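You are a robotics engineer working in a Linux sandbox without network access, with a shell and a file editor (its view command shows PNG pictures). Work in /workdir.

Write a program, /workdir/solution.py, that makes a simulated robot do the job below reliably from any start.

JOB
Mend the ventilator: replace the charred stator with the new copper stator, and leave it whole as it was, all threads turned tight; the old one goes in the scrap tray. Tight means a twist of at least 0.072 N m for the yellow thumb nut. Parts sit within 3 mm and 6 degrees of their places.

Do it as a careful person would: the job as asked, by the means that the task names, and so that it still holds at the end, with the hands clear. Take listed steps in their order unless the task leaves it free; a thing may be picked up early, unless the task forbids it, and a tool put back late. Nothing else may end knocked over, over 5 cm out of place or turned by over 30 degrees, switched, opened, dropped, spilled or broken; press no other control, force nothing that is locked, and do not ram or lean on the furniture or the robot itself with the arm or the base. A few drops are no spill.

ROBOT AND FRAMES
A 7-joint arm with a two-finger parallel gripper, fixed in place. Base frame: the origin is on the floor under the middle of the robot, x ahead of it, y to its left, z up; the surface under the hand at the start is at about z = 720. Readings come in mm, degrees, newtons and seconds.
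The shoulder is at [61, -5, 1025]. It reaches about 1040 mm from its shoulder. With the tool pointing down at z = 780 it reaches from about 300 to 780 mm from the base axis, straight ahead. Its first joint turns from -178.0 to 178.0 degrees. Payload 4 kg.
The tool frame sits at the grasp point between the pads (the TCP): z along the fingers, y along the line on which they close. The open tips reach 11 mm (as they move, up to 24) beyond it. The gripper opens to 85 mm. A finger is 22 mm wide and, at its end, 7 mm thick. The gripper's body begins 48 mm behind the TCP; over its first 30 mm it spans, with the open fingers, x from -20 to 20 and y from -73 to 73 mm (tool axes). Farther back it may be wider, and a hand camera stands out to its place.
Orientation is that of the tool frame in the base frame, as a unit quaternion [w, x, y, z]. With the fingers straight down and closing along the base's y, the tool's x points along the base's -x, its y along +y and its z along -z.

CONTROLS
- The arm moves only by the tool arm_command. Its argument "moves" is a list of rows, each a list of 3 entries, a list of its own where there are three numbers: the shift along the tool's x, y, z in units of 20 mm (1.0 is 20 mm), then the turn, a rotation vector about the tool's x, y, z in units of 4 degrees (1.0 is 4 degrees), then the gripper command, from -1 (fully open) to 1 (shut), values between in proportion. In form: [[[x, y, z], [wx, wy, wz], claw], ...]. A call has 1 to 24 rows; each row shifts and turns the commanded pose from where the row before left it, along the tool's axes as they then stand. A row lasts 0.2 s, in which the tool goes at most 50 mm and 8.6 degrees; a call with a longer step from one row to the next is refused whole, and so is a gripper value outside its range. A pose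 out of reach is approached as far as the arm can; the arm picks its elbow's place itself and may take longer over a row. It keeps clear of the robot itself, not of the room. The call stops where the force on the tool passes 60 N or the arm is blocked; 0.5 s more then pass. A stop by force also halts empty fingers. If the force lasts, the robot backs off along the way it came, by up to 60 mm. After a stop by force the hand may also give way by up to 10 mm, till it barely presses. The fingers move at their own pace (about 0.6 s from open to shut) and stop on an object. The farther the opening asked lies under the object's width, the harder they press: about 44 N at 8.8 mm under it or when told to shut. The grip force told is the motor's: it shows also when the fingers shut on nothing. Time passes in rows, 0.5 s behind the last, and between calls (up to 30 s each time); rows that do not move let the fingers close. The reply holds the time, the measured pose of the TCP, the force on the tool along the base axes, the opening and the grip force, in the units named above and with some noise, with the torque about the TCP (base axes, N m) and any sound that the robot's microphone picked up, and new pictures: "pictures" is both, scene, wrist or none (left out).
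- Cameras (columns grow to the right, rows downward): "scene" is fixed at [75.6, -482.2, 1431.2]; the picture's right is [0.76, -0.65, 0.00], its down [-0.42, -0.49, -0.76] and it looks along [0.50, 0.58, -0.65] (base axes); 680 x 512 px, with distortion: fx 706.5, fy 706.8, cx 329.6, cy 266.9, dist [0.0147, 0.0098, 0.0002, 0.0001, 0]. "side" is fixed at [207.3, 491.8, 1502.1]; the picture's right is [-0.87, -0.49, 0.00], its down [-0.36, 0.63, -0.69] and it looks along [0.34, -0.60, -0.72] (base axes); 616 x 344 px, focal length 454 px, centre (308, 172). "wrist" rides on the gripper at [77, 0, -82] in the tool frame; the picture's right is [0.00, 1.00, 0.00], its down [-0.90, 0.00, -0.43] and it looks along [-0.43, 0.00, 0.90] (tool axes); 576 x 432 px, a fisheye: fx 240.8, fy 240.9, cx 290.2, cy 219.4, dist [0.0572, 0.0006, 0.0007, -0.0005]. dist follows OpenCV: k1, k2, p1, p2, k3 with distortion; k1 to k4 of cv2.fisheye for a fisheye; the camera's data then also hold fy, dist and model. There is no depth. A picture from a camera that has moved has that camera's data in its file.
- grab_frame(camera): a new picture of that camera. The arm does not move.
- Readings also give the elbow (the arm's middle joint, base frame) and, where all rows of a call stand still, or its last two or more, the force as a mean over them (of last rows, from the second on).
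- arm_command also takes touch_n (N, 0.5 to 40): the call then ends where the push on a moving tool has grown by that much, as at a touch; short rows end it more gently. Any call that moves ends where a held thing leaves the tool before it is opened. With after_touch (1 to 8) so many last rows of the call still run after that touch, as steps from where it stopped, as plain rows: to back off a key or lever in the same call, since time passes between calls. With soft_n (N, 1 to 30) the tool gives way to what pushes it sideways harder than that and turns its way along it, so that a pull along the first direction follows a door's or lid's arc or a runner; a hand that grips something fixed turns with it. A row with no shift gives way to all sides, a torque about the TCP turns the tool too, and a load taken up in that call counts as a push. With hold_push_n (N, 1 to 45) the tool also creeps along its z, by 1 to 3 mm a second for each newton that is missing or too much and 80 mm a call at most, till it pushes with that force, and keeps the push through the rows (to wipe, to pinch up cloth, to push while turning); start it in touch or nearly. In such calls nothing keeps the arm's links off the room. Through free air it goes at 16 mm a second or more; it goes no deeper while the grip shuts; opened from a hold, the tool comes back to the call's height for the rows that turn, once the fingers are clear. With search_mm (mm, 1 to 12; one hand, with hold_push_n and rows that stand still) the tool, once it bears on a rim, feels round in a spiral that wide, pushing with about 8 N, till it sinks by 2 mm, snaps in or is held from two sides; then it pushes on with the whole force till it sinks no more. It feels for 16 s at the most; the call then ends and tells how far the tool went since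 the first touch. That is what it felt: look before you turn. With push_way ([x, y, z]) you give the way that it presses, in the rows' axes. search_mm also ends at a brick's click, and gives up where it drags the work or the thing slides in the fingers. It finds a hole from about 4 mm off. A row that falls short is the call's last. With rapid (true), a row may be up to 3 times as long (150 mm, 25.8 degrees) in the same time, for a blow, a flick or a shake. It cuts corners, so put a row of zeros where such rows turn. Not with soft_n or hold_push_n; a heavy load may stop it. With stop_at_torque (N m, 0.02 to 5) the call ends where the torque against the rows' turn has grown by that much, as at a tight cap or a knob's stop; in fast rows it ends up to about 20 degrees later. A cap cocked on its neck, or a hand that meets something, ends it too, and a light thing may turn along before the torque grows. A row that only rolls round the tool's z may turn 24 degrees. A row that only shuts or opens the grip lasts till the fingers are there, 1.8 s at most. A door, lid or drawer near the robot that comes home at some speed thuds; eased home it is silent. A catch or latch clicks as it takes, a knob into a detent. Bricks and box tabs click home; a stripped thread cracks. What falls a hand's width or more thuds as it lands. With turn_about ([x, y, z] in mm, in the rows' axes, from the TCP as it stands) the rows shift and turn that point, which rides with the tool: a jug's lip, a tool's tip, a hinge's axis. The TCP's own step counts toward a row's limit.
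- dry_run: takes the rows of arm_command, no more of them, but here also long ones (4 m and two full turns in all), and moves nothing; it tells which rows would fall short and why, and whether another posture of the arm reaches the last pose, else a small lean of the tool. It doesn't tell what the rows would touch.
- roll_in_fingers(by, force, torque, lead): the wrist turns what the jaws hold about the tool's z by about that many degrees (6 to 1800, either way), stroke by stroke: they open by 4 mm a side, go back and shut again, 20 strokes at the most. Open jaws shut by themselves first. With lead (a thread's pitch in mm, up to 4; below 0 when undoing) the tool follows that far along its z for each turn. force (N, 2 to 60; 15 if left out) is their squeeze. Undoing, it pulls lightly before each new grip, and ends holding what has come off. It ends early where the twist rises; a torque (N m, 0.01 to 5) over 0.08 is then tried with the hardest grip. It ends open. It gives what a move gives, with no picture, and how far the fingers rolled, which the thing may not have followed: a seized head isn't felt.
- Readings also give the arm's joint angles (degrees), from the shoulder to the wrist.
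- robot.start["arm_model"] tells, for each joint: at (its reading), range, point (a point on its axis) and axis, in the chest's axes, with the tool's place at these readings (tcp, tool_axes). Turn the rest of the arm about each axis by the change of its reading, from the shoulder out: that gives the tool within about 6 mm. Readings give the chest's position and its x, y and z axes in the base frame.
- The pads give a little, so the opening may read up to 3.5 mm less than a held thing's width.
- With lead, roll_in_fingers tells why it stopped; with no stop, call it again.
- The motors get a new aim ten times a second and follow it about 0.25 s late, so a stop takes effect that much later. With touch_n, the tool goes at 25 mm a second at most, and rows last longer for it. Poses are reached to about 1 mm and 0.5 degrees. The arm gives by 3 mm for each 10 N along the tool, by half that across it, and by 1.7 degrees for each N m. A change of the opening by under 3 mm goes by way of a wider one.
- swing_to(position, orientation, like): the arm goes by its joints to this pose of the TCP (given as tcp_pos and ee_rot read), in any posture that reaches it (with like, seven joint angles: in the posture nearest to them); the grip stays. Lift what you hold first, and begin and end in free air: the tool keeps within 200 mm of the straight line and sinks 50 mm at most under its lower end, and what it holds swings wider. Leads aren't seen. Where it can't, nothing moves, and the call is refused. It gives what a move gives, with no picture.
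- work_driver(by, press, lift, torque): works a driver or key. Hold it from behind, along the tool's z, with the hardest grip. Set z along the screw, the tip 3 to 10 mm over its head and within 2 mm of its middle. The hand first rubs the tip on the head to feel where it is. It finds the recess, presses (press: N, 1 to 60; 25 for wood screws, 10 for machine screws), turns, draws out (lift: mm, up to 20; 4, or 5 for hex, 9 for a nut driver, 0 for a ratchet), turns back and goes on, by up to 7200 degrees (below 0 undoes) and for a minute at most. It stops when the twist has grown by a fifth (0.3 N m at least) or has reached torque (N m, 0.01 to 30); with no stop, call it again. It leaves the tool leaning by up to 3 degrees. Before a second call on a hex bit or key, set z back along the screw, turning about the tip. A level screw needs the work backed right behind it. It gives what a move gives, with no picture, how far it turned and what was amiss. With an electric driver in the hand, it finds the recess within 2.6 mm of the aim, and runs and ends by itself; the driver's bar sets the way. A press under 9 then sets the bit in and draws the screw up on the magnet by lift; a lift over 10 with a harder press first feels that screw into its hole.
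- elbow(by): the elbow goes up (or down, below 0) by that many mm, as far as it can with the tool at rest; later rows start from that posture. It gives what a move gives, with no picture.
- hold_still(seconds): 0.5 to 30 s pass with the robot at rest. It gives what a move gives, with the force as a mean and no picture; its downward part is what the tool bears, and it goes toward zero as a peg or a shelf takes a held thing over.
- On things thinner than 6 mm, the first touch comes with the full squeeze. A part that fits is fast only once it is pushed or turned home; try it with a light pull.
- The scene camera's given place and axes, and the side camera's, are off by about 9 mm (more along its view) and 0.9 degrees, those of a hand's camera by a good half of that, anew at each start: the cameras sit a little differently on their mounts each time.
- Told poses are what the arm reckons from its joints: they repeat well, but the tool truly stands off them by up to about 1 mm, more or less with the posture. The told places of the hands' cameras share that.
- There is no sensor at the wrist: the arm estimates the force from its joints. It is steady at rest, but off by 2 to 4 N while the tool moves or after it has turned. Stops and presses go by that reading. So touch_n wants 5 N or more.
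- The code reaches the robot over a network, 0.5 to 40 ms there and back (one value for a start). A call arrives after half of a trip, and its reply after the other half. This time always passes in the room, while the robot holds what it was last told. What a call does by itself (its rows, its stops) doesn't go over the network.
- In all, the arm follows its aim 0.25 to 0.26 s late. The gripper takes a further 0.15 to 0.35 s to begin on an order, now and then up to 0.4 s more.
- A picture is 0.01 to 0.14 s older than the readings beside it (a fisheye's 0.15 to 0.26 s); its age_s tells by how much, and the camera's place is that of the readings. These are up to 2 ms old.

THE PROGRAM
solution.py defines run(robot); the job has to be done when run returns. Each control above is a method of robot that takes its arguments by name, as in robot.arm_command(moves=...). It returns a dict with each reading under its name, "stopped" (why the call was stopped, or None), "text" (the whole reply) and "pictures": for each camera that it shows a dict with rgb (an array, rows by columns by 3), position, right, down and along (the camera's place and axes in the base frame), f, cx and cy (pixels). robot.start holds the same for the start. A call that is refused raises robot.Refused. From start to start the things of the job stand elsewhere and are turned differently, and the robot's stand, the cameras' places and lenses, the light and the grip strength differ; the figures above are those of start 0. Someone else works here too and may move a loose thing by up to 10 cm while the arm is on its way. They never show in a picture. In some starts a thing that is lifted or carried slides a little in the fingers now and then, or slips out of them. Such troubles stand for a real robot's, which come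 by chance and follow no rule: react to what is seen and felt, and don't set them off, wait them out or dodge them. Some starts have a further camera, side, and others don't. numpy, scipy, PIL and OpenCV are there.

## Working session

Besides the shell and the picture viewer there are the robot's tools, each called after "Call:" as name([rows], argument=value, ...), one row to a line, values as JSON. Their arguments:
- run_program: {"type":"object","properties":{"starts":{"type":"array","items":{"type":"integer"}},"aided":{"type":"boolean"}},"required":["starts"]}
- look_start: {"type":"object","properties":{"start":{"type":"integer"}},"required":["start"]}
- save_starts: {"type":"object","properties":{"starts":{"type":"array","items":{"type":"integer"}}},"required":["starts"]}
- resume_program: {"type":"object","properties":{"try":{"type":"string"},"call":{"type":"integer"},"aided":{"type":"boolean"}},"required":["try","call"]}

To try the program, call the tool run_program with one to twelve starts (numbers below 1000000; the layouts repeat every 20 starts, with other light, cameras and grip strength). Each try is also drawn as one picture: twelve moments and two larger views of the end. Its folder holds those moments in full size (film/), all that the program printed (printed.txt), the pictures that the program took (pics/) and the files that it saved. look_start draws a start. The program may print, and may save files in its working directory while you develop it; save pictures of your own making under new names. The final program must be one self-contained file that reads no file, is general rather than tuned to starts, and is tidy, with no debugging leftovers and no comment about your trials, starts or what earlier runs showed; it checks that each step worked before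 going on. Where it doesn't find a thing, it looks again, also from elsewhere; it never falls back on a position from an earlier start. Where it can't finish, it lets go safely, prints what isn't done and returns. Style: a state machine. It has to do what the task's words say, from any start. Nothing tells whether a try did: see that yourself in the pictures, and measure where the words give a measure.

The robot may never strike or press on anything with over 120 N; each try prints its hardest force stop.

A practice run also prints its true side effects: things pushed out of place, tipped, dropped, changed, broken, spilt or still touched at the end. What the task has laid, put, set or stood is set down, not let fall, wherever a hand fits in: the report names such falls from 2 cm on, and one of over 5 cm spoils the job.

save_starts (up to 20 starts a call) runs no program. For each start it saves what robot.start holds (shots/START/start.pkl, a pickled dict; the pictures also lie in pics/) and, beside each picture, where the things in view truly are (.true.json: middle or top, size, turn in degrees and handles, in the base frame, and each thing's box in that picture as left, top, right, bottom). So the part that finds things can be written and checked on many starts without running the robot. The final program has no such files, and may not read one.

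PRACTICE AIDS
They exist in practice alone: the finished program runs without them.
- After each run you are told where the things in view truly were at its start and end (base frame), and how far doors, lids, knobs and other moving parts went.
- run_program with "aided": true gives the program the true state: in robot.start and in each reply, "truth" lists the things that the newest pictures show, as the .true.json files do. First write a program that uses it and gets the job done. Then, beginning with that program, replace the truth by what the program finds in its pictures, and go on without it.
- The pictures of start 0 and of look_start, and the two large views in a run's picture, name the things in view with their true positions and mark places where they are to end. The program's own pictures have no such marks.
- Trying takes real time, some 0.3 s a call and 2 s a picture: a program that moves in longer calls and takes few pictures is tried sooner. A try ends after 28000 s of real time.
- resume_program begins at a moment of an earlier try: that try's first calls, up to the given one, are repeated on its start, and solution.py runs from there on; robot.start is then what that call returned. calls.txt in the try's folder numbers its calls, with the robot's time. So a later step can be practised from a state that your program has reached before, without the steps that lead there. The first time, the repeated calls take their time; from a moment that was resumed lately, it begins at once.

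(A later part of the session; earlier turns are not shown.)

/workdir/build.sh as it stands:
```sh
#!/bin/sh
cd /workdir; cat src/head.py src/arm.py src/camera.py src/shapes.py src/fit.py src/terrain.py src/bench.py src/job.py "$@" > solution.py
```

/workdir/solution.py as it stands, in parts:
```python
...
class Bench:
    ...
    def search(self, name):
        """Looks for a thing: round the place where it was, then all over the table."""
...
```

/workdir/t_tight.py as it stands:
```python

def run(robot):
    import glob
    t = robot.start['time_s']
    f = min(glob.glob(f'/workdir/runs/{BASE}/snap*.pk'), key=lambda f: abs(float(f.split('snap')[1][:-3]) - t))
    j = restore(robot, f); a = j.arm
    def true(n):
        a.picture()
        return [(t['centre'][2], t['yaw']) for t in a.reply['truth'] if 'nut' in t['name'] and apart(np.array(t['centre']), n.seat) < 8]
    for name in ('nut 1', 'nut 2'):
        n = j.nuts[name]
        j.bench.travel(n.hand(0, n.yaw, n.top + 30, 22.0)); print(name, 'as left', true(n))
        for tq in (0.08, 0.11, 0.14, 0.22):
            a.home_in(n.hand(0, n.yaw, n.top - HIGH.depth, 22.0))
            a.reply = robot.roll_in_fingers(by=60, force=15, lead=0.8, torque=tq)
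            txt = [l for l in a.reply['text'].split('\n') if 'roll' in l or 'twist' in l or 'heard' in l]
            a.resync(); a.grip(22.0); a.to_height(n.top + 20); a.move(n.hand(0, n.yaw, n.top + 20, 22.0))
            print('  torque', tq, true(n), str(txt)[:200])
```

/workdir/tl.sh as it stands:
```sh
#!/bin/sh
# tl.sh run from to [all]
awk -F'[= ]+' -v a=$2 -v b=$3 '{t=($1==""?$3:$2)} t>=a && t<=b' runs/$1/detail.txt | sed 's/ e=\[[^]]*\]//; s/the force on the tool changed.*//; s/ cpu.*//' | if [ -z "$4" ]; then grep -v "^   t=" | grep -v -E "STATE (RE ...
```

Call:
run_program(starts=[201,202,203,204,207,208,210,212,213,215,225,246])

```text
start 201: the program ran to its end; ended at 1134 s after 568 calls; force stops 0; side effects: none; picture: runs/034_start201/film.png
truly, at the start (base frame, mm): copper stator middle [534.0, 306.0, 739.0], turned -83.0 degrees; small rotor middle [450.0, 65.0, 799.0], turned -90.0 degrees; bearing bridge middle [450.0, 65.0, 801.0], turned -90.0 degrees; brown oil collar middle [450.0, 65.0, 818.0], turned -90.0 degrees; blue impeller middle [450.0, 54.0, 835.0], turned -90.0 degrees; yellow thumb nut middle [427.0, 88.0, 799.0], turned -90.0 degrees; white nose cap middle [450.0, 65.0, 857.0], turned -90.0 degrees; charred stator middle [450.0, 65.0, 777.0], turned -90.0 degrees; scrap top [582.0, 93.0, 724.0], turned 93.0 degrees
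truly, at the end (base frame, mm): copper stator middle [450.0, 65.0, 777.0], turned -90.0 degrees; small rotor middle [450.0, 65.0, 799.0], turned -90.0 degrees; bearing bridge middle [450.0, 65.0, 801.0], turned -91.0 degrees; brown oil collar middle [450.0, 65.0, 818.0], turned -96.0 degrees; blue impeller middle [449.0, 54.0, 835.0], turned -91.0 degrees; yellow thumb nut middle [473.0, 42.0, 799.0], turned -76.0 degrees; yellow thumb nut middle [427.0, 88.0, 799.0], turned -80.0 degrees; white nose cap middle [450.0, 65.0, 857.0], turned -96.0 degrees; charred stator middle [583.0, 93.0, 743.0], turned -133.0 degrees; scrap top [582.0, 93.0, 724.0], turned 93.0 degrees; scrap tray middle [582.0, 93.0, 734.0], turned 93.0 degrees; rotor rest middle [570.0, 194.0, 731.0], turned -90.0 degrees; ventilator leaflet middle [764.0, 65.0, 853.0], turned -90.0 degrees
The ventilator is mended, and the charred stator is in the scrap tray.

start 202: the program ran to its end; ended at 1221 s after 609 calls; force stops 0; side effects: none; picture: runs/034_start202/film.png
truly, at the start (base frame, mm): copper stator middle [669.0, 268.0, 739.0], turned 4.0 degrees; small rotor middle [500.0, 15.0, 799.0], turned -90.0 degrees; bearing bridge middle [500.0, 15.0, 801.0], turned -90.0 degrees; brown oil collar middle [500.0, 15.0, 818.0], turned -90.0 degrees; blue impeller middle [500.0, 4.0, 835.0], turned -90.0 degrees; yellow thumb nut middle [477.0, 38.0, 799.0], turned -90.0 degrees; white nose cap middle [500.0, 15.0, 857.0], turned -90.0 degrees; charred stator middle [500.0, 15.0, 777.0], turned -90.0 degrees; scrap top [640.0, -215.0, 724.0], turned -90.0 degrees; rotor rest middle [620.0, 145.0, 731.0], turned -90.0 degrees
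truly, at the end (base frame, mm): copper stator middle [500.0, 15.0, 777.0], turned 90.0 degrees; small rotor middle [500.0, 15.0, 799.0], turned -88.0 degrees; bearing bridge middle [500.0, 15.0, 801.0], turned -90.0 degrees; brown oil collar middle [500.0, 15.0, 818.0], turned -49.0 degrees; blue impeller middle [500.0, 4.0, 835.0], turned -90.0 degrees; yellow thumb nut middle [523.0, -8.0, 799.0], turned -77.0 degrees; yellow thumb nut middle [477.0, 38.0, 799.0], turned 11.0 degrees; white nose cap middle [500.0, 15.0, 857.0], turned -85.0 degrees; charred stator middle [640.0, -216.0, 743.0], turned -135.0 degrees; scrap top [640.0, -215.0, 724.0], turned -90.0 degrees; rotor rest middle [619.0, 144.0, 731.0], turned -90.0 degrees; ventilator leaflet middle [814.0, 15.0, 853.0], turned -90.0 degrees; scrap tray middle [640.0, -215.0, 734.0], turned -90.0 degrees
t=850 SETBACK PICK [('nut 1', 'ventilator')] the fingers did not close on it at [138.4 -28.3  31.3]
t=853 SEE nut 1 free 0.02 [649.6 -13.1 719.7] yaw 0.0 tilt 0 d [9.6 4.  0. ]  cpu 0.2
The ventilator is mended, and the charred stator is in the scrap tray.

start 203: the program ran to its end; ended at 1119 s after 569 calls; force stops 0; side effects: none; picture: runs/034_start203/film.png
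truly, at the start (base frame, mm): copper stator middle [568.0, 369.0, 739.0], turned 47.0 degrees; small rotor middle [500.0, 115.0, 799.0], turned -90.0 degrees; bearing bridge middle [500.0, 115.0, 801.0], turned -90.0 degrees; blue impeller middle [500.0, 104.0, 835.0], turned -90.0 degrees; yellow thumb nut middle [477.0, 138.0, 799.0], turned -90.0 degrees; white nose cap middle [500.0, 115.0, 857.0], turned -90.0 degrees; charred stator middle [500.0, 115.0, 777.0], turned -90.0 degrees; scrap top [640.0, -115.0, 724.0], turned -90.0 degrees
truly, at the end (base frame, mm): copper stator middle [500.0, 115.0, 777.0], turned 90.0 degrees; small rotor middle [500.0, 115.0, 799.0], turned -100.0 degrees; bearing bridge middle [500.0, 115.0, 801.0], turned -90.0 degrees; brown oil collar middle [500.0, 115.0, 818.0], turned -97.0 degrees; blue impeller middle [500.0, 104.0, 835.0], turned -90.0 degrees; yellow thumb nut middle [523.0, 92.0, 799.0], turned -82.0 degrees; yellow thumb nut middle [477.0, 138.0, 799.0], turned 11.0 degrees; white nose cap middle [500.0, 115.0, 857.0], turned -111.0 degrees; charred stator middle [639.0, -115.0, 743.0], turned -136.0 degrees; scrap top [640.0, -115.0, 724.0], turned -90.0 degrees; rotor rest middle [619.0, 243.0, 731.0], turned -90.0 degrees; ventilator leaflet middle [814.0, 115.0, 853.0], turned -90.0 degrees; scrap tray middle [640.0, -115.0, 734.0], turned -90.0 degrees
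The ventilator is mended, and the charred stator is in the scrap tray.

start 204: the program ran to its end; ended at 1380 s after 661 calls; force stops 0; side effects: none; picture: runs/034_start204/film.png
truly, at the start (base frame, mm): copper stator middle [559.0, 292.0, 739.0], turned 173.0 degrees; small rotor middle [450.0, 65.0, 799.0], turned -90.0 degrees; bearing bridge middle [450.0, 65.0, 801.0], turned -90.0 degrees; brown oil collar middle [450.0, 65.0, 818.0], turned -90.0 degrees; blue impeller middle [450.0, 54.0, 835.0], turned -90.0 degrees; yellow thumb nut middle [473.0, 42.0, 799.0], turned -90.0 degrees; yellow thumb nut middle [427.0, 88.0, 799.0], turned -90.0 degrees; white nose cap middle [450.0, 65.0, 857.0], turned -90.0 degrees; charred stator middle [450.0, 65.0, 777.0], turned -90.0 degrees; scrap top [590.0, -165.0, 724.0], turned -90.0 degrees; rotor rest middle [570.0, 195.0, 731.0], turned -90.0 degrees; ventilator leaflet middle [764.0, 65.0, 853.0], turned -90.0 degrees; scrap tray middle [590.0, -165.0, 734.0], turned -90.0 degrees
truly, at the end (base frame, mm): copper stator middle [450.0, 65.0, 777.0], turned 90.0 degrees; small rotor middle [450.0, 65.0, 799.0], turned -91.0 degrees; bearing bridge middle [450.0, 65.0, 801.0], turned -90.0 degrees; brown oil collar middle [450.0, 65.0, 818.0], turned -89.0 degrees; blue impeller middle [450.0, 54.0, 835.0], turned -91.0 degrees; yellow thumb nut middle [473.0, 42.0, 799.0], turned -67.0 degrees; yellow thumb nut middle [427.0, 88.0, 799.0], turned -77.0 degrees; white nose cap middle [450.0, 65.0, 857.0], turned -96.0 degrees; charred stator middle [590.0, -164.0, 743.0], turned -135.0 degrees; scrap top [590.0, -165.0, 724.0], turned -90.0 degrees; rotor rest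 middle [571.0, 195.0, 731.0], turned -90.0 degrees; ventilator leaflet middle [764.0, 65.0, 853.0], turned -90.0 degrees; scrap tray middle [590.0, -165.0, 734.0], turned -90.0 degrees
t=578 HELD new stator False [-0.5  0.  33.5] [ 3.9 -1.1 -0. ] -0.9 0.24 [4.  1.1 0. ] 
t=578 SETBACK INSERT [('new stator', 'ventilator')] it does not go in at [ -0.   -0.5 119.5]
t=604 HELD new stator False [-0.2  0.  31.9] [ 2.3 -0.2 -0. ] -1.1 0.22 [3.1 0.  0. ] 
t=604 SETBACK INSERT [('new stator', 'ventilator')] it does not go in at [ -1.3   0.8 117.3]
t=731 SETBACK LIFT [('bridge', 'ventilator')] it slipped out of the fingers at [-38.7 238.   71.5]
The ventilator is mended, and the charred stator is in the scrap tray.

start 207: the program ran to its end; ended at 1231 s after 596 calls; force stops 0; side effects: none; picture: runs/034_start207/film.png
truly, at the start (base frame, mm): copper stator middle [610.0, 260.0, 739.0], turned -132.0 degrees; small rotor middle [450.0, 15.0, 799.0], turned -90.0 degrees; bearing bridge middle [450.0, 15.0, 801.0], turned -90.0 degrees; brown oil collar middle [450.0, 15.0, 818.0], turned -90.0 degrees; blue impeller middle [450.0, 4.0, 835.0], turned -90.0 degrees; yellow thumb nut middle [427.0, 38.0, 799.0], turned -90.0 degrees; white nose cap middle [450.0, 15.0, 857.0], turned -90.0 degrees; charred stator middle [450.0, 15.0, 777.0], turned -90.0 degrees; scrap top [590.0, -215.0, 724.0], turned -90.0 degrees
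truly, at the end (base frame, mm): copper stator middle [450.0, 15.0, 777.0], turned 90.0 degrees; small rotor middle [450.0, 15.0, 799.0], turned -90.0 degrees; bearing bridge middle [450.0, 15.0, 801.0], turned -91.0 degrees; brown oil collar middle [450.0, 15.0, 818.0], turned -85.0 degrees; blue impeller middle [450.0, 5.0, 835.0], turned -90.0 degrees; yellow thumb nut middle [473.0, -8.0, 799.0], turned -81.0 degrees; yellow thumb nut middle [427.0, 38.0, 799.0], turned -64.0 degrees; white nose cap middle [450.0, 15.0, 857.0], turned -82.0 degrees; charred stator middle [592.0, -214.0, 743.0], turned -135.0 degrees; scrap top [590.0, -215.0, 724.0], turned -90.0 degrees; rotor rest middle [569.0, 144.0, 731.0], turned -90.0 degrees; ventilator leaflet middle [764.0, 15.0, 853.0], turned -90.0 degrees; scrap tray middle [590.0, -215.0, 734.0], turned -90.0 degrees
t=482 SETBACK LIFT [('bridge', 'table')] it slipped out of the fingers at [  0.3   0.4 173.4]
The ventilator is mended, and the charred stator is in the scrap tray.

start 208: the program ran to its end; ended at 1104 s after 563 calls; force stops 0; side effects: none; picture: runs/034_start208/film.png
truly, at the start (base frame, mm): copper stator middle [586.0, 323.0, 739.0], turned 121.0 degrees; small rotor middle [450.0, 65.0, 799.0], turned -90.0 degrees; bearing bridge middle [450.0, 65.0, 801.0], turned -90.0 degrees; brown oil collar middle [450.0, 65.0, 818.0], turned -90.0 degrees; blue impeller middle [450.0, 54.0, 835.0], turned -90.0 degrees; yellow thumb nut middle [427.0, 88.0, 799.0], turned -90.0 degrees; white nose cap middle [450.0, 65.0, 857.0], turned -90.0 degrees; charred stator middle [450.0, 65.0, 777.0], turned -90.0 degrees; scrap top [590.0, -165.0, 724.0], turned -90.0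 degrees; rotor rest middle [570.0, 195.0, 731.0], turned -90.0 degrees
truly, at the end (base frame, mm): copper stator middle [450.0, 65.0, 777.0], turned 90.0 degrees; small rotor middle [450.0, 65.0, 799.0], turned -89.0 degrees; bearing bridge middle [450.0, 65.0, 801.0], turned -90.0 degrees; brown oil collar middle [450.0, 65.0, 818.0], turned -113.0 degrees; blue impeller middle [450.0, 55.0, 835.0], turned -90.0 degrees; yellow thumb nut middle [473.0, 42.0, 799.0], turned -63.0 degrees; yellow thumb nut middle [427.0, 88.0, 799.0], turned -72.0 degrees; white nose cap middle [450.0, 65.0, 857.0], turned -99.0 degrees; charred stator middle [591.0, -164.0, 743.0], turned -135.0 degrees; scrap top [590.0, -165.0, 724.0], turned -90.0 degrees; rotor rest middle [569.0, 194.0, 731.0], turned -90.0 degrees; ventilator leaflet middle [763.0, 57.0, 853.0], turned -90.0 degrees; scrap tray middle [590.0, -165.0, 734.0], turned -90.0 degrees
The ventilator is mended, and the charred stator is in the scrap tray.

start 210: the program ran to its end; ended at 1325 s after 715 calls; force stops 0; side effects: none; picture: runs/034_start210/film.png
truly, at the start (base frame, mm): copper stator middle [542.0, 319.0, 739.0], turned 148.0 degrees; small rotor middle [550.0, 115.0, 799.0], turned -90.0 degrees; bearing bridge middle [550.0, 115.0, 801.0], turned -90.0 degrees; brown oil collar middle [550.0, 115.0, 818.0], turned -90.0 degrees; blue impeller middle [550.0, 104.0, 835.0], turned -90.0 degrees; yellow thumb nut middle [573.0, 92.0, 799.0], turned -90.0 degrees; yellow thumb nut middle [527.0, 138.0, 799.0], turned -90.0 degrees; white nose cap middle [550.0, 115.0, 857.0], turned -90.0 degrees; charred stator middle [550.0, 115.0, 777.0], turned -90.0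 degrees; scrap top [690.0, -115.0, 724.0], turned -90.0 degrees
truly, at the end (base frame, mm): copper stator middle [550.0, 115.0, 777.0], turned 89.0 degrees; small rotor middle [550.0, 115.0, 799.0], turned -89.0 degrees; bearing bridge middle [550.0, 115.0, 801.0], turned -90.0 degrees; brown oil collar middle [550.0, 115.0, 818.0], turned -90.0 degrees; blue impeller middle [550.0, 105.0, 835.0], turned -90.0 degrees; yellow thumb nut middle [573.0, 92.0, 799.0], turned -73.0 degrees; yellow thumb nut middle [527.0, 138.0, 799.0], turned -105.0 degrees; white nose cap middle [550.0, 115.0, 857.0], turned -96.0 degrees; charred stator middle [691.0, -115.0, 743.0], turned -135.0 degrees; scrap top [690.0, -115.0, 724.0], turned -90.0 degrees; rotor rest middle [670.0, 245.0, 731.0], turned -90.0 degrees; ventilator leaflet middle [864.0, 115.0, 853.0], turned -90.0 degrees; scrap tray middle [690.0, -115.0, 734.0], turned -90.0 degrees
The ventilator is mended, and the charred stator is in the scrap tray.

start 212: the program ran to its end; ended at 1155 s after 584 calls; force stops 0; side effects: none; picture: runs/034_start212/film.png
truly, at the start (base frame, mm): copper stator middle [615.0, 188.0, 739.0], turned -12.0 degrees; small rotor middle [550.0, -85.0, 799.0], turned -90.0 degrees; bearing bridge middle [550.0, -85.0, 801.0], turned -90.0 degrees; brown oil collar middle [550.0, -85.0, 818.0], turned -90.0 degrees; blue impeller middle [550.0, -96.0, 835.0], turned -90.0 degrees; yellow thumb nut middle [527.0, -62.0, 799.0], turned -90.0 degrees; white nose cap middle [550.0, -85.0, 857.0], turned -90.0 degrees; charred stator middle [550.0, -85.0, 777.0], turned -90.0 degrees; scrap top [690.0, -315.0, 724.0], turned -90.0 degrees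; rotor rest middle [670.0, 45.0, 731.0], turned -90.0 degrees
truly, at the end (base frame, mm): copper stator middle [550.0, -85.0, 777.0], turned 90.0 degrees; small rotor middle [550.0, -85.0, 799.0], turned -97.0 degrees; bearing bridge middle [550.0, -85.0, 801.0], turned -90.0 degrees; brown oil collar middle [550.0, -85.0, 818.0], turned -82.0 degrees; blue impeller middle [550.0, -95.0, 835.0], turned -90.0 degrees; yellow thumb nut middle [573.0, -108.0, 799.0], turned -66.0 degrees; yellow thumb nut middle [527.0, -62.0, 799.0], turned -78.0 degrees; white nose cap middle [550.0, -85.0, 857.0], turned -82.0 degrees; charred stator middle [692.0, -315.0, 743.0], turned -44.0 degrees; scrap top [690.0, -316.0, 724.0], turned -90.0 degrees; rotor rest middle [670.0, 45.0, 731.0], turned -90.0 degrees; ventilator leaflet middle [835.0, 24.0, 853.0], turned -97.0 degrees; scrap tray middle [690.0, -316.0, 734.0], turned -90.0 degrees
The ventilator is mended, and the charred stator is in the scrap tray.

start 213: the program ran to its end; ended at 1189 s after 611 calls; force stops 0; side effects: none; picture: runs/034_start213/film.png
truly, at the start (base frame, mm): copper stator middle [608.0, -81.0, 739.0], turned -122.0 degrees; small rotor middle [600.0, 65.0, 799.0], turned -90.0 degrees; bearing bridge middle [600.0, 65.0, 801.0], turned -90.0 degrees; brown oil collar middle [600.0, 65.0, 818.0], turned -90.0 degrees; blue impeller middle [600.0, 54.0, 835.0], turned -90.0 degrees; yellow thumb nut middle [577.0, 88.0, 799.0], turned -90.0 degrees; white nose cap middle [600.0, 65.0, 857.0], turned -90.0 degrees; charred stator middle [600.0, 65.0, 777.0], turned -90.0 degrees; scrap top [740.0, -165.0, 724.0], turned -90.0 degrees
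truly, at the end (base frame, mm): copper stator middle [599.0, 65.0, 777.0], turned -91.0 degrees; small rotor middle [600.0, 65.0, 799.0], turned -90.0 degrees; bearing bridge middle [600.0, 65.0, 801.0], turned -90.0 degrees; brown oil collar middle [600.0, 65.0, 818.0], turned -111.0 degrees; blue impeller middle [601.0, 55.0, 835.0], turned -90.0 degrees; yellow thumb nut middle [623.0, 42.0, 799.0], turned 13.0 degrees; yellow thumb nut middle [577.0, 88.0, 799.0], turned -61.0 degrees; white nose cap middle [601.0, 65.0, 857.0], turned -47.0 degrees; charred stator middle [741.0, -166.0, 743.0], turned -135.0 degrees; scrap top [741.0, -166.0, 724.0], turned -90.0 degrees; rotor rest middle [719.0, 195.0, 731.0], turned -90.0 degrees; ventilator leaflet middle [880.0, 161.0, 853.0], turned -95.0 degrees; scrap tray middle [741.0, -166.0, 734.0], turned -90.0 degrees
The ventilator is mended, and the charred stator is in the scrap tray.

start 215: the program ran to its end; ended at 1120 s after 568 calls; force stops 0; side effects: none; picture: runs/034_start215/film.png
truly, at the start (base frame, mm): copper stator middle [403.0, 122.0, 739.0], turned -92.0 degrees; small rotor middle [450.0, -85.0, 799.0], turned -90.0 degrees; bearing bridge middle [450.0, -85.0, 801.0], turned -90.0 degrees; brown oil collar middle [450.0, -85.0, 818.0], turned -90.0 degrees; blue impeller middle [450.0, -96.0, 835.0], turned -90.0 degrees; yellow thumb nut middle [473.0, -108.0, 799.0], turned -90.0 degrees; yellow thumb nut middle [427.0, -62.0, 799.0], turned -90.0 degrees; white nose cap middle [450.0, -85.0, 857.0], turned -90.0 degrees; charred stator middle [450.0, -85.0, 777.0], turned -90.0 degrees; scrap top [590.0, -315.0, 724.0], turned -90.0 degrees;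 ventilator leaflet middle [725.0, -3.0, 853.0], turned -86.0 degrees; rotor rest middle [570.0, 45.0, 731.0], turned -90.0 degrees; scrap tray middle [590.0, -315.0, 734.0], turned -90.0 degrees
truly, at the end (base frame, mm): copper stator middle [450.0, -85.0, 777.0], turned -89.0 degrees; small rotor middle [450.0, -85.0, 799.0], turned -86.0 degrees; bearing bridge middle [450.0, -85.0, 801.0], turned -91.0 degrees; brown oil collar middle [450.0, -85.0, 818.0], turned -95.0 degrees; blue impeller middle [450.0, -95.0, 835.0], turned -88.0 degrees; yellow thumb nut middle [473.0, -108.0, 799.0], turned -84.0 degrees; yellow thumb nut middle [427.0, -62.0, 799.0], turned -84.0 degrees; white nose cap middle [450.0, -85.0, 857.0], turned -84.0 degrees; charred stator middle [589.0, -315.0, 743.0], turned -46.0 degrees; scrap top [590.0, -315.0, 724.0], turned -90.0 degrees; rotor rest middle [570.0, 46.0, 731.0], turned -90.0 degrees; ventilator leaflet middle [725.0, -3.0, 853.0], turned -86.0 degrees; scrap tray middle [590.0, -315.0, 734.0], turned -90.0 degrees
The ventilator is mended, and the charred stator is in the scrap tray.

start 225: the program ran to its end; ended at 1269 s after 619 calls; force stops 0; side effects: none; picture: runs/034_start225/film.png
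truly, at the start (base frame, mm): copper stator middle [720.0, 286.0, 739.0], turned -131.0 degrees; small rotor middle [500.0, 15.0, 799.0], turned -90.0 degrees; bearing bridge middle [500.0, 15.0, 801.0], turned -90.0 degrees; blue impeller middle [500.0, 4.0, 835.0], turned -90.0 degrees; yellow thumb nut middle [477.0, 38.0, 799.0], turned -90.0 degrees; white nose cap middle [500.0, 15.0, 857.0], turned -90.0 degrees; charred stator middle [500.0, 15.0, 777.0], turned -90.0 degrees; scrap top [640.0, -215.0, 724.0], turned -90.0 degrees
truly, at the end (base frame, mm): copper stator middle [499.0, 15.0, 777.0], turned 90.0 degrees; small rotor middle [500.0, 15.0, 799.0], turned 94.0 degrees; bearing bridge middle [500.0, 15.0, 801.0], turned -91.0 degrees; blue impeller middle [500.0, 4.0, 835.0], turned -90.0 degrees; yellow thumb nut middle [523.0, -8.0, 799.0], turned -64.0 degrees; white nose cap middle [500.0, 15.0, 857.0], turned -85.0 degrees; charred stator middle [640.0, -215.0, 743.0], turned -135.0 degrees; scrap top [640.0, -215.0, 724.0], turned -90.0 degrees; rotor rest middle [621.0, 146.0, 731.0], turned -92.0 degrees; ventilator leaflet middle [814.0, 15.0, 853.0], turned -90.0 degrees; scrap tray middle [640.0, -215.0, 734.0], turned -90.0 degrees
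t=511 SETBACK INSERT [('rotor', 'rest')] it slipped out of the fingers at [ 59.4 103.7 230.7]
The ventilator is mended, and the charred stator is in the scrap tray.

start 246: the program ran to its end; ended at 1213 s after 594 calls; force stops 0; side effects: none; picture: runs/034_start246/film.png
truly, at the start (base frame, mm): copper stator middle [714.0, 184.0, 739.0], turned -114.0 degrees; small rotor middle [450.0, -85.0, 799.0], turned -90.0 degrees; bearing bridge middle [450.0, -85.0, 801.0], turned -90.0 degrees; brown oil collar middle [450.0, -85.0, 818.0], turned -90.0 degrees; blue impeller middle [450.0, -96.0, 835.0], turned -90.0 degrees; yellow thumb nut middle [473.0, -108.0, 799.0], turned -90.0 degrees; yellow thumb nut middle [427.0, -62.0, 799.0], turned -90.0 degrees; white nose cap middle [450.0, -85.0, 857.0], turned -90.0 degrees; charred stator middle [450.0, -85.0, 777.0], turned -90.0 degrees; scrap top [590.0, -315.0, 724.0], turned -90.0 degrees; rotor rest middle [570.0, 45.0, 731.0], turned -90.0 degrees; ventilator leaflet middle [764.0, -85.0, 853.0], turned -90.0 degrees
truly, at the end (base frame, mm): copper stator middle [449.0, -85.0, 777.0], turned 90.0 degrees; small rotor middle [450.0, -85.0, 799.0], turned -88.0 degrees; bearing bridge middle [450.0, -85.0, 801.0], turned -90.0 degrees; brown oil collar middle [450.0, -85.0, 818.0], turned -94.0 degrees; blue impeller middle [450.0, -95.0, 835.0], turned -90.0 degrees; yellow thumb nut middle [473.0, -108.0, 799.0], turned -74.0 degrees; yellow thumb nut middle [427.0, -62.0, 799.0], turned -58.0 degrees; white nose cap middle [450.0, -85.0, 857.0], turned -82.0 degrees; charred stator middle [592.0, -315.0, 743.0], turned -45.0 degrees; scrap top [590.0, -315.0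, 724.0], turned -90.0 degrees; rotor rest middle [569.0, 45.0, 731.0], turned -90.0 degrees; ventilator leaflet middle [765.0, -86.0, 853.0], turned -90.0 degrees; scrap tray middle [590.0, -315.0, 734.0], turned -90.0 degrees
t=574 SETBACK PICK [('new stator', 'ventilator')] the fingers did not close on it at [264.1 269.2  30.7]
t=580 SEE new stator free 0.02 [709.  188.4 719.8] yaw 66.9 tilt 0 d [-4.1  4.2  0. ]  cpu 1.0
The ventilator is mended, and the charred stator is in the scrap tray.
```

```bash
cd /workdir; for r in runs/034_*; do echo -n "${r#*start} "; grep -E "NUT (wrench|height)|STATE SCREW" $r/detail.txt | sed -n '/STATE SCREW/,$p' | sed 's/^t=[0-9]* NUT \(.\)[a-z_]* /\1/; s/.*STATE SCREW.*/|/; s/w1.0/S/; s/w0.0/t/' | tr '\n' ' '; echo; done; ./tl.sh 034_start210 0 1400 | grep -E "STATE|SINK|INSPECT|SPOT" | awk '{printf "%s %s %s%s; ", $1,$3,$4,$5}' | tr -d "[('," ; echo; ./tl.sh 034_start225 505 700 | grep -v DRY | cut -c1-130; ./tl.sh 034_start225 900 1300 | grep -E "SEE.*spindle|SINK" | cut -c1-130; grep -n -E "STATE LOCATE \[\('collar', 'ventilator'" runs/034_start203/detail.txt | head -1; grep -h -o "heard: [a-z ,]*" runs/034_*/detail.txt | sort | uniq -c
```

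```text
201 | h4.7 h0.0 t S S S h-0.2 | h4.7 h0.0 S S S h0.0 
202 | h4.4 h-0.2 S S S h-0.1 | h4.7 h0.0 S S S h0.2 
203 | h4.4 h-0.4 t S S S h-0.4 | h4.6 h-0.2 S S S h-0.2 
204 | h4.6 h0.0 S S S h-0.2 | h4.7 h-0.2 S S S h0.1 
207 | h4.8 h-0.1 S S S h-0.2 | h4.7 h-0.1 S S S h0.0 
208 | h4.4 h-0.1 S S S h-0.4 | h4.8 h0.0 S S S h0.3 
210 | h4.1 h-0.4 t t S t S S h0.0 | h4.1 h-0.1 t t S t S S h0.3 
212 | h4.8 h0.0 S S S h0.2 | h4.7 h0.1 t S S S h-0.2 
213 | h5.0 h0.1 S S S h-0.4 | h5.0 h0.3 h0.2 S S S h0.1 
215 | h4.4 h-0.2 S S S h-0.4 | h4.4 h-0.1 S S S h-0.3 
225 | h4.7 h0.1 S S S h0.1 | h4.6 h-0.2 t S S S h-0.1 
246 | h4.5 h-0.1 S S S h0.0 | h4.5 h-0.1 S S S h-0.3 
t=0 SURVEY captable)]; #0 #2 #3#4; t=49 rest 0.55119.; t=49 new stator0.55; t=62 PICK captable)]; t=70 PARK captable)]; t=84 PICK impellertable)]; t=92 PARK impellertable)]; t=107 PICK collartable)]; t=116 PARK collartable)]; t=144 UNSCREW nut1; t=403 PARK nut1; t=416 UNSCREW nut2; t=615 PARK nut2; t=629 PICK bridgetable)]; t=639 PARK bridgetable)]; t=653 PICK rotorrest)]; t=664 INSERT rotorrest)]; t=677 rotor True-0.1; t=685 PICK oldstator; t=696 SCRAP oldstator; t=718 PICK newstator; t=729 INSERT newstator; t=759 new statorTrue; t=772 PICK rotorventilator)]; t=782 INSERT rotorventilator)]; t=794 rotor True0.0; t=801 PICK bridgeventilator)]; t=810 INSERT bridgeventilator)]; t=822 bridge True0.1; t=830 PICK nut2; t=838 INSERT nut2; t=846 nut 2True; t=851 SCREW nut2; t=1030 PICK nut1; t=1038 INSERT nut1; t=1045 nut 1True; t=1050 SCREW nut1; t=1230 PICK collarventilator)]; t=1238 INSERT collarventilator)]; t=1248 collar True0.2; t=1257 PICK impellerventilator)]; t=1265 INSERT impellerventilator)]; t=1276 impeller True-0.2; t=1284 PICK capventilator)]; t=1292 INSERT capventilator)]; t=1301 cap True-2.3; t=1306 PRESS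 capventilator)]; t=1320 WITHDRAW ]; 
t=509 STATE INSERT [('rotor', 'rest')] 1
t=511 SETBACK INSERT [('rotor', 'rest')] it slipped out of the fingers at [ 59.4 103.7 230.7]
#25 #26 #27 t=529 SPOT rotor 0.35 [ 55.2 102.9  13.9] yaw 144 tilt 90 
#28 #29 #30 #31 t=570 INSPECT rotor True 0.34 [585.9 160.5 733.6] yaw 144 tilt 90 
#32 t=594 SEE rotor free 0.43 [554.5 117.7 733.6] yaw 143.9 tilt 90 d [-0.5 -0.4  0. ] 
t=594 STATE PICK [('rotor', 'rest')] 3
t=604 STATE INSERT [('rotor', 'rest')] 3
#33 t=609 SEE rest free 0.71 [621.1 145.  719.7] yaw 0.0 tilt 0 d [0.7 0.6 0. ] 
#34 t=613 HELD rotor True [-25.4   0.   26.7] [0.  0.2 0.2] 0.0 0.49 [-0.4 -0.5  0. ] 
t=619 SINK rotor True 0.6
t=627 SWING [ -4.   9.  -4.  96.   1.  75. -90.]
#35 t=631 SEE rotor free 0.44 [622.2 145.2 732.7] yaw 0.0 tilt 0 d [1.1 0.2 0. ] 
#36 t=636 SEE old stator spindle 0.33 [500.   14.5 756.8] yaw 135.4 tilt 0 d [ 0.   0.  -0.9] 
t=636 STATE PICK [('old stator', 'tray')] 1
t=648 STATE SCRAP [('old stator', 'tray')] 1
#37 t=652 SEE tray free 0.61 [ 640.1 -215.2  719.7] yaw -0.4 tilt 0 d [0.9 0.4 0. ] 
#38 t=663 SEE old stator free 0.42 [ 639.8 -216.2  723.7] yaw 89.7 tilt 0 d [-0.4 -1.   0. ] 
#39 t=674 SEE new stator free 0.40 [720.4 286.6 719.7] yaw 93.9 tilt 0 d [0.3 1.1 0. ] 
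t=674 STATE PICK [('new stator', 'ventilator')] 1
t=686 STATE INSERT [('new stator', 'ventilator')] 1
#40 t=692 HELD new stator True [-0.5  0.  31.2] [0.2 0.1 0. ] 0.2 0.23 [ 0.3 -0.3  0. ] 
#50 t=977 SEE nut 2 spindle 0.59 [522.8  -8.5 791.1] yaw 134.9 tilt 0 d [ 0.   0.  -0.5] 
t=996 SINK nut 1 True -0.4
#53 t=1170 SEE nut 1 spindle 0.61 [477.1  37.4 790.1] yaw 134.9 tilt 0 d [ 0.   0.  -1.6] 
t=1193 SINK collar True 0.3
#56 t=1196 SEE collar spindle 0.44 [500.   14.5 813.8] yaw 29.8 tilt 0 d [0.  0.  0.1] 
t=1220 SINK impeller True -0.2
#59 t=1223 SEE impeller spindle 0.54 [500.   14.5 822.4] yaw 30.1 tilt 0 d [ 0.   0.  -1.3] 
t=1244 SINK cap True -0.8
#62 t=1258 SEE cap spindle 0.57 [500.   14.5 845.4] yaw 29.8 tilt 0 d [ 0.   0.  -0.2] 
688:t=1020 STATE LOCATE [('collar', 'ventilator')] 0
     12 heard: pop
     12 heard: snap
      1 heard: thud
```

View /workdir/runs/034_start225/film.png

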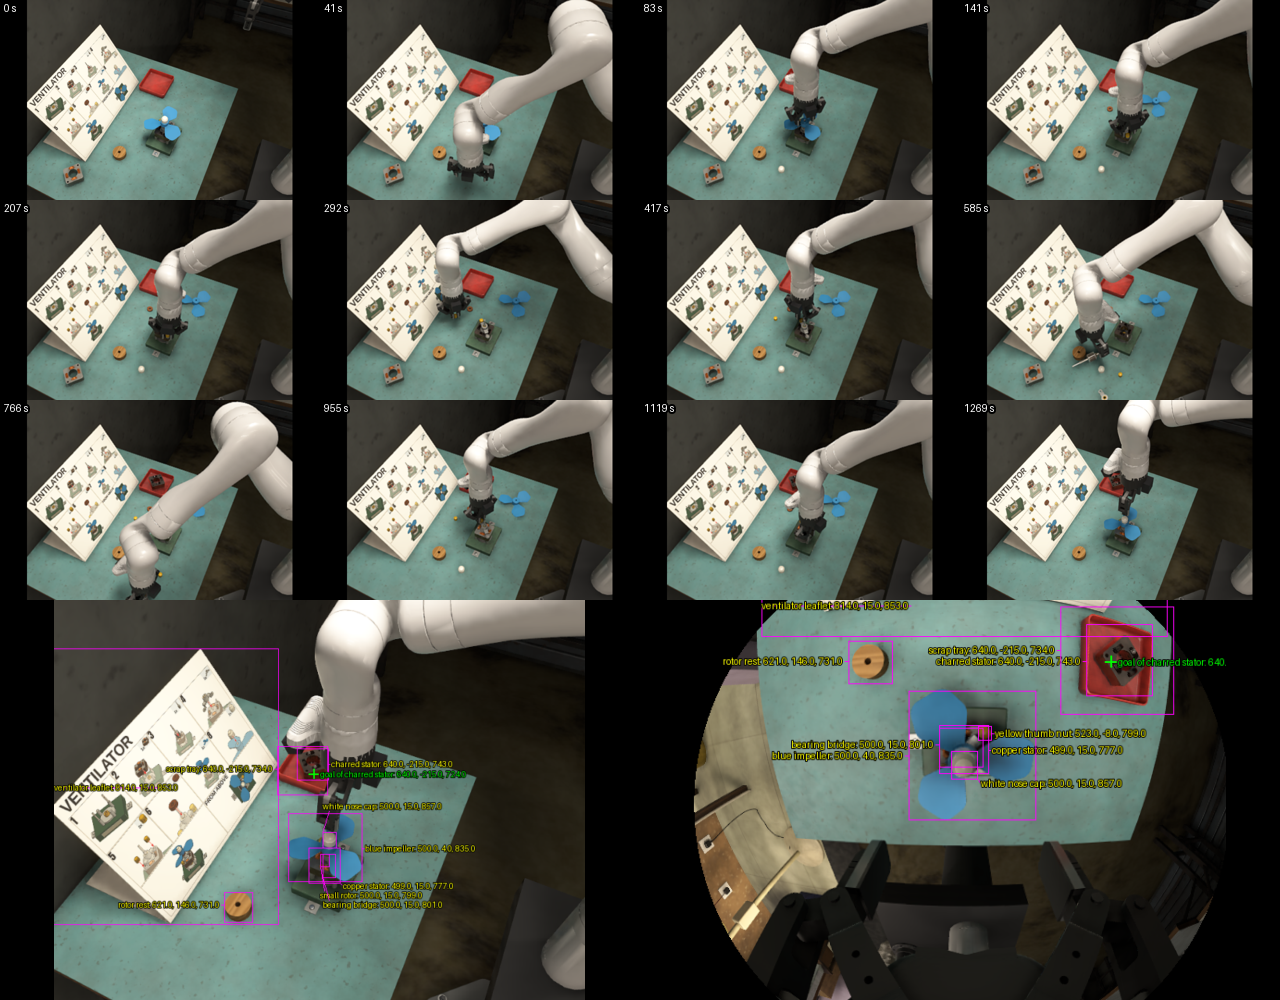

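```bash
cd /workdir; ./tl.sh 034_start210 0 1400 | grep -E "NUT|GAUGE|SURVEY \[ *[0-9]" | sed 's/^t=\([0-9]*\) NUT \(.\)[a-z_]* /\1:\2/' | tr '\n' ' '; echo; ./tl.sh 034_start210 144 175 all | sed 's/ j=\[[^]]*\]//; s/ pi=[-0-9]*//' | cut -c1-120; echo ...; ./tl.sh 034_start210 985 1030 all | sed 's/ j=\[[^]]*\]//; s/ pi=[-0-9]*//' | cut -c1-110 | grep -v "gf=0"; awk '$2>1017 && $2<1022' runs/034_start203/calls.txt; ls runs/034_start203/snap10[12]*
```

```text
t=49 SURVEY [549.7 116.6 720.1] mount [-2.77, 1.86, -3.1, 0.23, 0.46, 0.03]  #13 #14 #15 t=139 GAUGE [549.5 117.  720.1] [-0.1  0.5  0. ] 135.03  152:h0.0 162:w0.0 168:w0.0 229:h1.6 239:w0.0 245:w0.0 269:h2.4 315:f0.0 323:f0.0 330:f0.0 338:f0.0 346:f0.0 353:f0.0 362:f0.0 370:f0.0 377:f0.0 385:f0.0 393:f0.0 401:f1.0 424:h0.0 436:w0.0 442:w0.0 507:h1.7 516:w0.0 522:w0.0 544:h2.0 597:f0.0 605:f0.0 613:f1.0 858:h4.1 974:h-0.4 985:w0.0 991:w0.0 997:w1.0 1003:w0.0 1008:w1.0 1015:w1.0 1022:h0.0 1057:h4.1 1171:h-0.1 1182:w0.0 1188:w0.0 1194:w1.0 1199:w0.0 1206:w1.0 1214:w1.0 1220:h0.3 
   t=144 n=1 p=[522.5 142.9 867.1] y=150.0 F=[0.2, -1.1, 0.4] w=30.7 gf=0.1 ['pictur']  
t=144 PIC 16 nut1_locate
t=144 SEE nut 1 spindle 0.52 [526.6 139.9 790.5] yaw 135.0 tilt 0 d [ 0.   0.  -1.6] 
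t=144 STATE UNSCREW [('nut 1', 'table')] 1
   t=145 n=2 p=[523.2 143.4 867.9] y=135.0 F=[0.8, -0.7, -0.1] w=30.7 gf=0.1 []  
   t=146 n=1 p=[523.2 143.4 843.2] y=135.0 F=[-0.1, -0.6, 0.1] w=30.7 gf=0.0 []  
   t=147 n=2 p=[523.2 143.4 842.9] y=135.0 F=[0.3, -0.9, -1.2] w=0.0 gf=28.4 []  
   t=148 n=2 p=[523.2 143.4 842.8] y=135.0 F=[0.3, -0.9, -1.2] w=0.0 gf=28.1 []  
   t=150 n=6 p=[523.2 143.4 830.8] y=135.2 F=[-1.3, -0.3, 3.3] w=0.0 gf=28.5 ['touch_'] stopped in row 6: 
   t=151 n=2 p=[523.3 143.4 830.8] y=135.2 F=[0.4, 0.2, 0.6] w=0.0 gf=28.1 ['touch_'] stopped in row 2: 
   t=152 n=1 p=[522.4 143.  842.7] y=135.2 F=[0.1, 0.6, -0.4] w=0.0 gf=28.3 []  
t=152 NUT height 0.0
   t=153 n=2 p=[522.4 143.  842.8] y=135.2 F=[0.5, 0.5, -0.8] w=20.1 gf=0.0 []  
   t=154 n=3 p=[523.3 145.5 842.7] y=120.0 F=[-0.6, -0.5, -1.2] w=20.1 gf=0.0 []  
   t=155 n=3 p=[523.2 145.3 821.3] y=120.0 F=[-0.3, 0.1, -1.4] w=20.1 gf=0.0 []  
   t=156 n=2 p=[523.3 145.3 821.6] y=120.0 F=[-0.4, 0.1, -1.4] w=20.1 gf=0.1 []  
   t=158 n=2 p=[523.5 145.2 821.6] y=120.0 F=[0.6, 0.0, -0.8] w=13.6 gf=25.3 []  
   t=158 n=1 p=[522.5 144.5 821.8] y=130.0 F=[0.0, 0.0, -1.0] w=13.6 gf=25.9 ['turn_a', 'rapid']  
   t=159 n=1 p=[521.4 143.8 821.7] y=140.0 F=[-0.2, -0.5, 0.4] w=13.6 gf=25.5 ['turn_a', 'rapid']  
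   t=160 n=1 p=[521.1 142.8 822. ] y=150.0 F=[0.3, 0.4, 0.2] w=13.6 gf=25.8 ['turn_a', 'rapid']  
   t=161 n=2 p=[521.5 143.1 822. ] y=150.0 F=[1.2, 1.5, 0.5] w=20.5 gf=0.1 []  
   t=162 n=2 p=[523.4 145.  822.2] y=120.0 F=[-0.2, 0.9, -2.5] w=20.5 gf=0.1 ['turn_a', 'rapid']  
t=162 NUT wrench 0.0
   t=164 n=2 p=[523.5 144.8 822.4] y=120.0 F=[-0.9, -2.0, 1.0] w=13.9 gf=31.1 []  
   t=164 n=1 p=[522.9 143.9 822.5] y=130.0 F=[-2.3, -1.5, 1.8] w=13.9 gf=30.6 ['turn_a', 'rapid']  
   t=165 n=1 p=[522.  143.  822.7] y=140.0 F=[-0.7, -1.3, 1.7] w=13.9 gf=30.3 ['turn_a', 'rapid']  
   t=166 n=1 p=[521.5 142.6 822.5] y=150.0 F=[-1.1, -1.8, 2.9] w=13.9 gf=30.4 ['turn_a', 'rapid']  
   t=168 n=2 p=[521.5 142.7 822.5] y=150.0 F=[0.7, 0.9, -0.7] w=20.1 gf=0.0 []  
   t=168 n=2 p=[524.2 145.4 821.7] y=120.0 F=[0.1, 0.2, -1.1] w=20.1 gf=0.0 ['turn_a', 'rapid']  
t=168 NUT wrench 0.0
   t=169 n=2 p=[524.1 145.5 821.5] y=120.0 F=[0.2, 0.3, -1.1] w=20.1 gf=0.1 []  
   t=170 n=2 p=[524.  147.3 822.1] y=108.0 F=[1.1, 0.3, -0.9] w=20.1 gf=0.0 []  
   t=171 n=2 p=[524.  147.2 822. ] y=108.0 F=[0.7, 0.9, -1.2] w=20.1 gf=0.1 []  
   t=172 n=2 p=[524.  147.1 820.9] y=108.0 F=[1.5, 0.8, -1.0] w=20.1 gf=0.0 []  
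...
t=985 NUT wrench 0.0
   t=987 n=2 p=[577.4  91.1 822.2] y=150.0 F=[-1.9, -0.4, 0.5] w=13.9 gf=23.8 []  
   t=987 n=1 p=[576.9  90.  822.1] y=140.0 F=[-0.4, -1.5, -0.2] w=13.9 gf=24.2 ['turn_a', 'rapid']  
   t=988 n=1 p=[576.1  89.4 822.1] y=130.0 F=[-1.4, 0.1, -0.3] w=13.9 gf=24.9 ['turn_a', 'rapid']  
   t=989 n=1 p=[575.4  88.8 822.1] y=120.0 F=[-1.6, -1.5, 0.1] w=13.9 gf=24.5 ['turn_a', 'rapid']  
t=991 NUT wrench 0.0
   t=993 n=2 p=[577.8  91.  822.1] y=150.0 F=[1.1, -2.6, 0.3] w=13.9 gf=24.5 []  
   t=993 n=1 p=[577.1  89.9 822. ] y=140.0 F=[-0.2, -1.1, -0.1] w=13.6 gf=24.6 ['turn_a', 'rapid']  
   t=994 n=1 p=[576.5  89.3 822. ] y=130.0 F=[1.5, -2.8, -0.7] w=13.6 gf=24.2 ['turn_a', 'rapid']  
   t=995 n=1 p=[575.3  89.  822.2] y=120.0 F=[-0.1, -2.3, -1.4] w=13.3 gf=22.8 ['turn_a', 'rapid']  
t=997 NUT wrench 1.0
   t=998 n=2 p=[577.6  91.3 822. ] y=150.0 F=[-1.9, -0.9, 0.4] w=13.6 gf=24.8 []  
   t=999 n=1 p=[577.   90.4 822.3] y=140.0 F=[-1.3, -0.8, 0.7] w=13.6 gf=24.0 ['turn_a', 'rapid']  
   t=1000 n=1 p=[576.4  89.6 821.8] y=130.0 F=[0.3, -2.3, -0.3] w=13.6 gf=24.5 ['turn_a', 'rapid']  
   t=1001 n=1 p=[575.4  88.7 821.9] y=120.0 F=[0.3, -1.8, 0.8] w=13.9 gf=24.9 ['turn_a', 'rapid']  
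t=1003 NUT wrench 0.0
   t=1004 n=2 p=[577.8  91.  822. ] y=150.0 F=[0.9, -2.5, -1.1] w=13.6 gf=24.8 []  
   t=1005 n=1 p=[577.   90.3 822.2] y=140.0 F=[-0.7, -2.4, 0.0] w=12.7 gf=23.9 ['turn_a', 'rapid']  
   t=1006 n=1 p=[576.4  89.3 821.9] y=130.0 F=[0.5, -3.4, -1.2] w=13.3 gf=23.8 ['turn_a', 'rapid']  
   t=1006 n=1 p=[575.6  89.2 821.8] y=120.0 F=[-0.4, -1.4, -0.7] w=13.6 gf=24.6 ['turn_a', 'rapid']  
t=1008 NUT wrench 1.0
   t=1010 n=2 p=[578.1  90.8 822.7] y=150.0 F=[0.9, -2.2, -0.4] w=13.9 gf=30.5 []  
   t=1010 n=1 p=[577.5  90.1 822.6] y=140.0 F=[0.5, -2.3, -0.6] w=13.6 gf=29.1 ['turn_a', 'rapid']  
   t=1012 n=1 p=[576.3  90.1 822.6] y=130.0 F=[-1.7, -2.4, 0.8] w=12.7 gf=21.2 ['turn_a', 'rapid']  
   t=1013 n=1 p=[575.6  89.3 822.2] y=120.0 F=[-1.1, -1.5, -0.4] w=13.6 gf=22.3 ['turn_a', 'rapid']  
t=1015 NUT wrench 1.0
   t=1017 n=2 p=[578.3  91.3 842.8] y=150.0 F=[0.7, 0.1, -0.1] w=0.0 gf=29.3 []  
   t=1018 n=3 p=[574.8  91.4 842.9] y=135.0 F=[0.9, -0.7, -0.2] w=0.0 gf=28.6 []  
   t=1020 n=6 p=[574.7  91.2 830.9] y=135.0 F=[-0.5, 0.8, 0.4] w=0.0 gf=29.2 ['touch_'] stopped in row 6: 
   t=1021 n=2 p=[575.5  91.5 830.9] y=135.0 F=[0.3, 0.0, 0.7] w=0.0 gf=28.7 ['touch_'] stopped in row 2: 
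   t=1022 n=1 p=[574.4  91.1 842.9] y=135.0 F=[-0.2, -0.8, -0.6] w=0.0 gf=29.3 []  
t=1022 NUT height 0.0
   t=1023 n=1 p=[574.8  91.4 857.7] y=135.0 F=[0.0, -0.4, 0.7] w=0.0 gf=29.2 []  
t=1024 STATE LOCATE [('nut 2', 'ventilator')] 1
t=1026 PIC 41 nut2_locate
t=1026 SEE nut 2 spindle 0.54 [572.5  94.2 790.8] yaw 135.0 tilt 0 d [ 0.   0.  -1.3] 
t=1026 STATE LOCATE [('nut 1', 'ventilator')] 0
t=1030 PIC 42 nut1_locate
t=1030 SEE nut 1 free 0.65 [490.2 245.7 720.1] yaw 0.0 tilt 0 d [ 0. -0.  0.] 
t=1030 STATE PICK [('nut 1', 'ventilator')] 1
500 1017.8 s arm_command
501 1019.3 s arm_command
502 1020.0 s arm_command
503 1021.1 s arm_command
runs/034_start203/snap1017.8.pk
runs/034_start203/snap1020.0.pk
```

```bash
cd /workdir; python3 - <<'E'
import re,glob,numpy as np
for f in sorted(glob.glob('runs/03[124]_*/detail.txt')):
    s=open(f).read()
    c=np.array(list(map(float,re.search(r'GAUGE \[([^\]]*)\]',s).group(1).split()))); t=np.array([round(c[0]/50)*50,round((c[1]-15)/50)*50+15,720])
    W=[]
    L=s.split('\n')
    for i,l in enumerate(L):
        if 'NUT wrench' in l: W.append(float(re.search(r' w=([\d.]+)',L[i-6]).group(1)))
    n=len(re.findall('hold_p',s)); fp=len(re.findall('follows_pull',s))
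    print(f[5:17],(c-t).round(1),re.search(r'mount (\[.*\])',s).group(1),'search',n,'pulls',fp,'w',np.round([min(W),np.median(W),max(W)],1))
E
./build.sh dev.py; echo "BASE='034_start203'" >> solution.py; cat t_tight.py >> solution.py; grep -n -E "STATE LOCATE \[\('collar', 'ventilator'" runs/034_start210/detail.txt | head -1;  awk '$2>1222 && $2<1228' runs/034_start210/calls.txt; ls runs/034_start210/snap12[12]*
```

```text
031_start109 [-0.3  0.2 -0.3] [0.24, 0.5, 10.77, -0.18, -0.28, -0.21] search 3 pulls 4 w [12.9 13.8 14.1]
031_start111 [-0.8 -0.2 -0.3] [1.35, 4.99, 8.46, -0.46, 0.14, 0.31] search 0 pulls 9 w [13.1 13.4 14.1]
031_start114 [ 0.1  1.  -0.1] [-3.25, -2.73, -9.49, 0.02, -0.42, -0.17] search 0 pulls 7 w [13.6 14.  14. ]
031_start116 [ 0.6 -0.4 -0.4] [-5.58, 1.22, 4.09, 0.26, 0.23, -0.11] search 0 pulls 6 w [13.3 13.8 13.9]
032_start100 [-0.9  1.2 -0.4] [-2.36, -0.97, -8.73, -0.38, 0.34, -0.01] search 1 pulls 6 w [13.7 14.1 14.1]
032_start105 [ 0.1 -0.3  0. ] [-0.39, -0.06, 1.32, 0.37, -0.07, -0.22] search 3 pulls 5 w [12.7 13.6 14. ]
032_start106 [-0.5  0.2 -0.4] [4.09, -2.19, 0.78, -0.2, -0.18, 0.25] search 0 pulls 5 w [13.2 13.5 13.9]
032_start117 [ 0.2  0.  -0.2] [-1.15, 0.38, 6.56, -0.44, -0.42, 0.18] search 0 pulls 4 w [12.7 13.7 13.9]
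032_start118 [ 0.8  0.3 -0.7] [1.45, -3.56, -6.73, -0.07, 0.12, 0.15] search 0 pulls 6 w [13.2 13.6 14. ]
032_start119 [-0.2  0.4 -0.4] [-0.47, 2.14, 2.68, 0.03, 0.35, 0.47] search 0 pulls 6 w [13.2 13.8 14. ]
034_start201 [ 0.1  0.  -0.5] [-1.6, 1.45, 2.28, 0.06, 0.48, 0.04] search 1 pulls 5 w [13.6 14.  14. ]
034_start202 [-0.2 -0.5 -0.3] [-1.56, -3.82, -2.43, -0.04, -0.11, -0.05] search 0 pulls 7 w [13.1 14.  14. ]
034_start203 [-1.9 -0.9 -1.3] [6.05, -1.81, -8.8, 0.14, 0.57, 0.14] search 0 pulls 5 w [13.2 14.  14. ]
034_start204 [ 0.8 -0.4 -0.4] [-6.73, -3.19, 0.54, -0.4, 0.18, -0.13] search 0 pulls 5 w [13.1 13.6 14. ]
034_start207 [-0.5  0.2 -0.5] [-1.26, -4.37, 1.69, -0.48, 0.28, 0.23] search 1 pulls 6 w [12.9 13.8 14. ]
034_start208 [ 0.4 -0.1 -0.5] [5.87, 4.23, -9.61, 0.14, -0.33, -0.7] search 0 pulls 6 w [13.3 13.6 13.9]
034_start210 [-0.5  2.   0.1] [-2.77, 1.86, -3.1, 0.23, 0.46, 0.03] search 1 pulls 15 w [12.7 13.8 13.9]
034_start212 [-0.6  0.5 -0.3] [4.51, 1.66, -4.77, -0.41, 0.25, 0.27] search 0 pulls 7 w [13.2 13.5 13.9]
034_start213 [-0.3 -2.  -0.6] [3.09, 6.25, -10.45, 0.41, 0.04, 0.1] search 1 pulls 11 w [13.3 13.9 14.1]
034_start215 [-0.5 -0.1 -0.5] [0.09, 0.13, -13.16, 0.16, -0.08, 0.32] search 0 pulls 6 w [13.6 13.8 13.9]
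034_start225 [ 0.  -0.5 -0.3] [-0.79, 0.6, -1.23, -0.31, -0.27, -0.43] search 1 pulls 6 w [12.8 13.6 13.9]
034_start246 [-0.5  0.  -0.2] [0.86, 9.26, 2.35, -0.15, 0.6, 0.22] search 0 pulls 6 w [13.3 13.6 13.9]
855:t=1225 STATE LOCATE [('collar', 'ventilator')] 0
646 1222.6 s arm_command
647 1224.2 s arm_command
648 1224.9 s arm_command
649 1226.0 s arm_command
runs/034_start210/snap1222.6.pk
runs/034_start210/snap1224.9.pk
```

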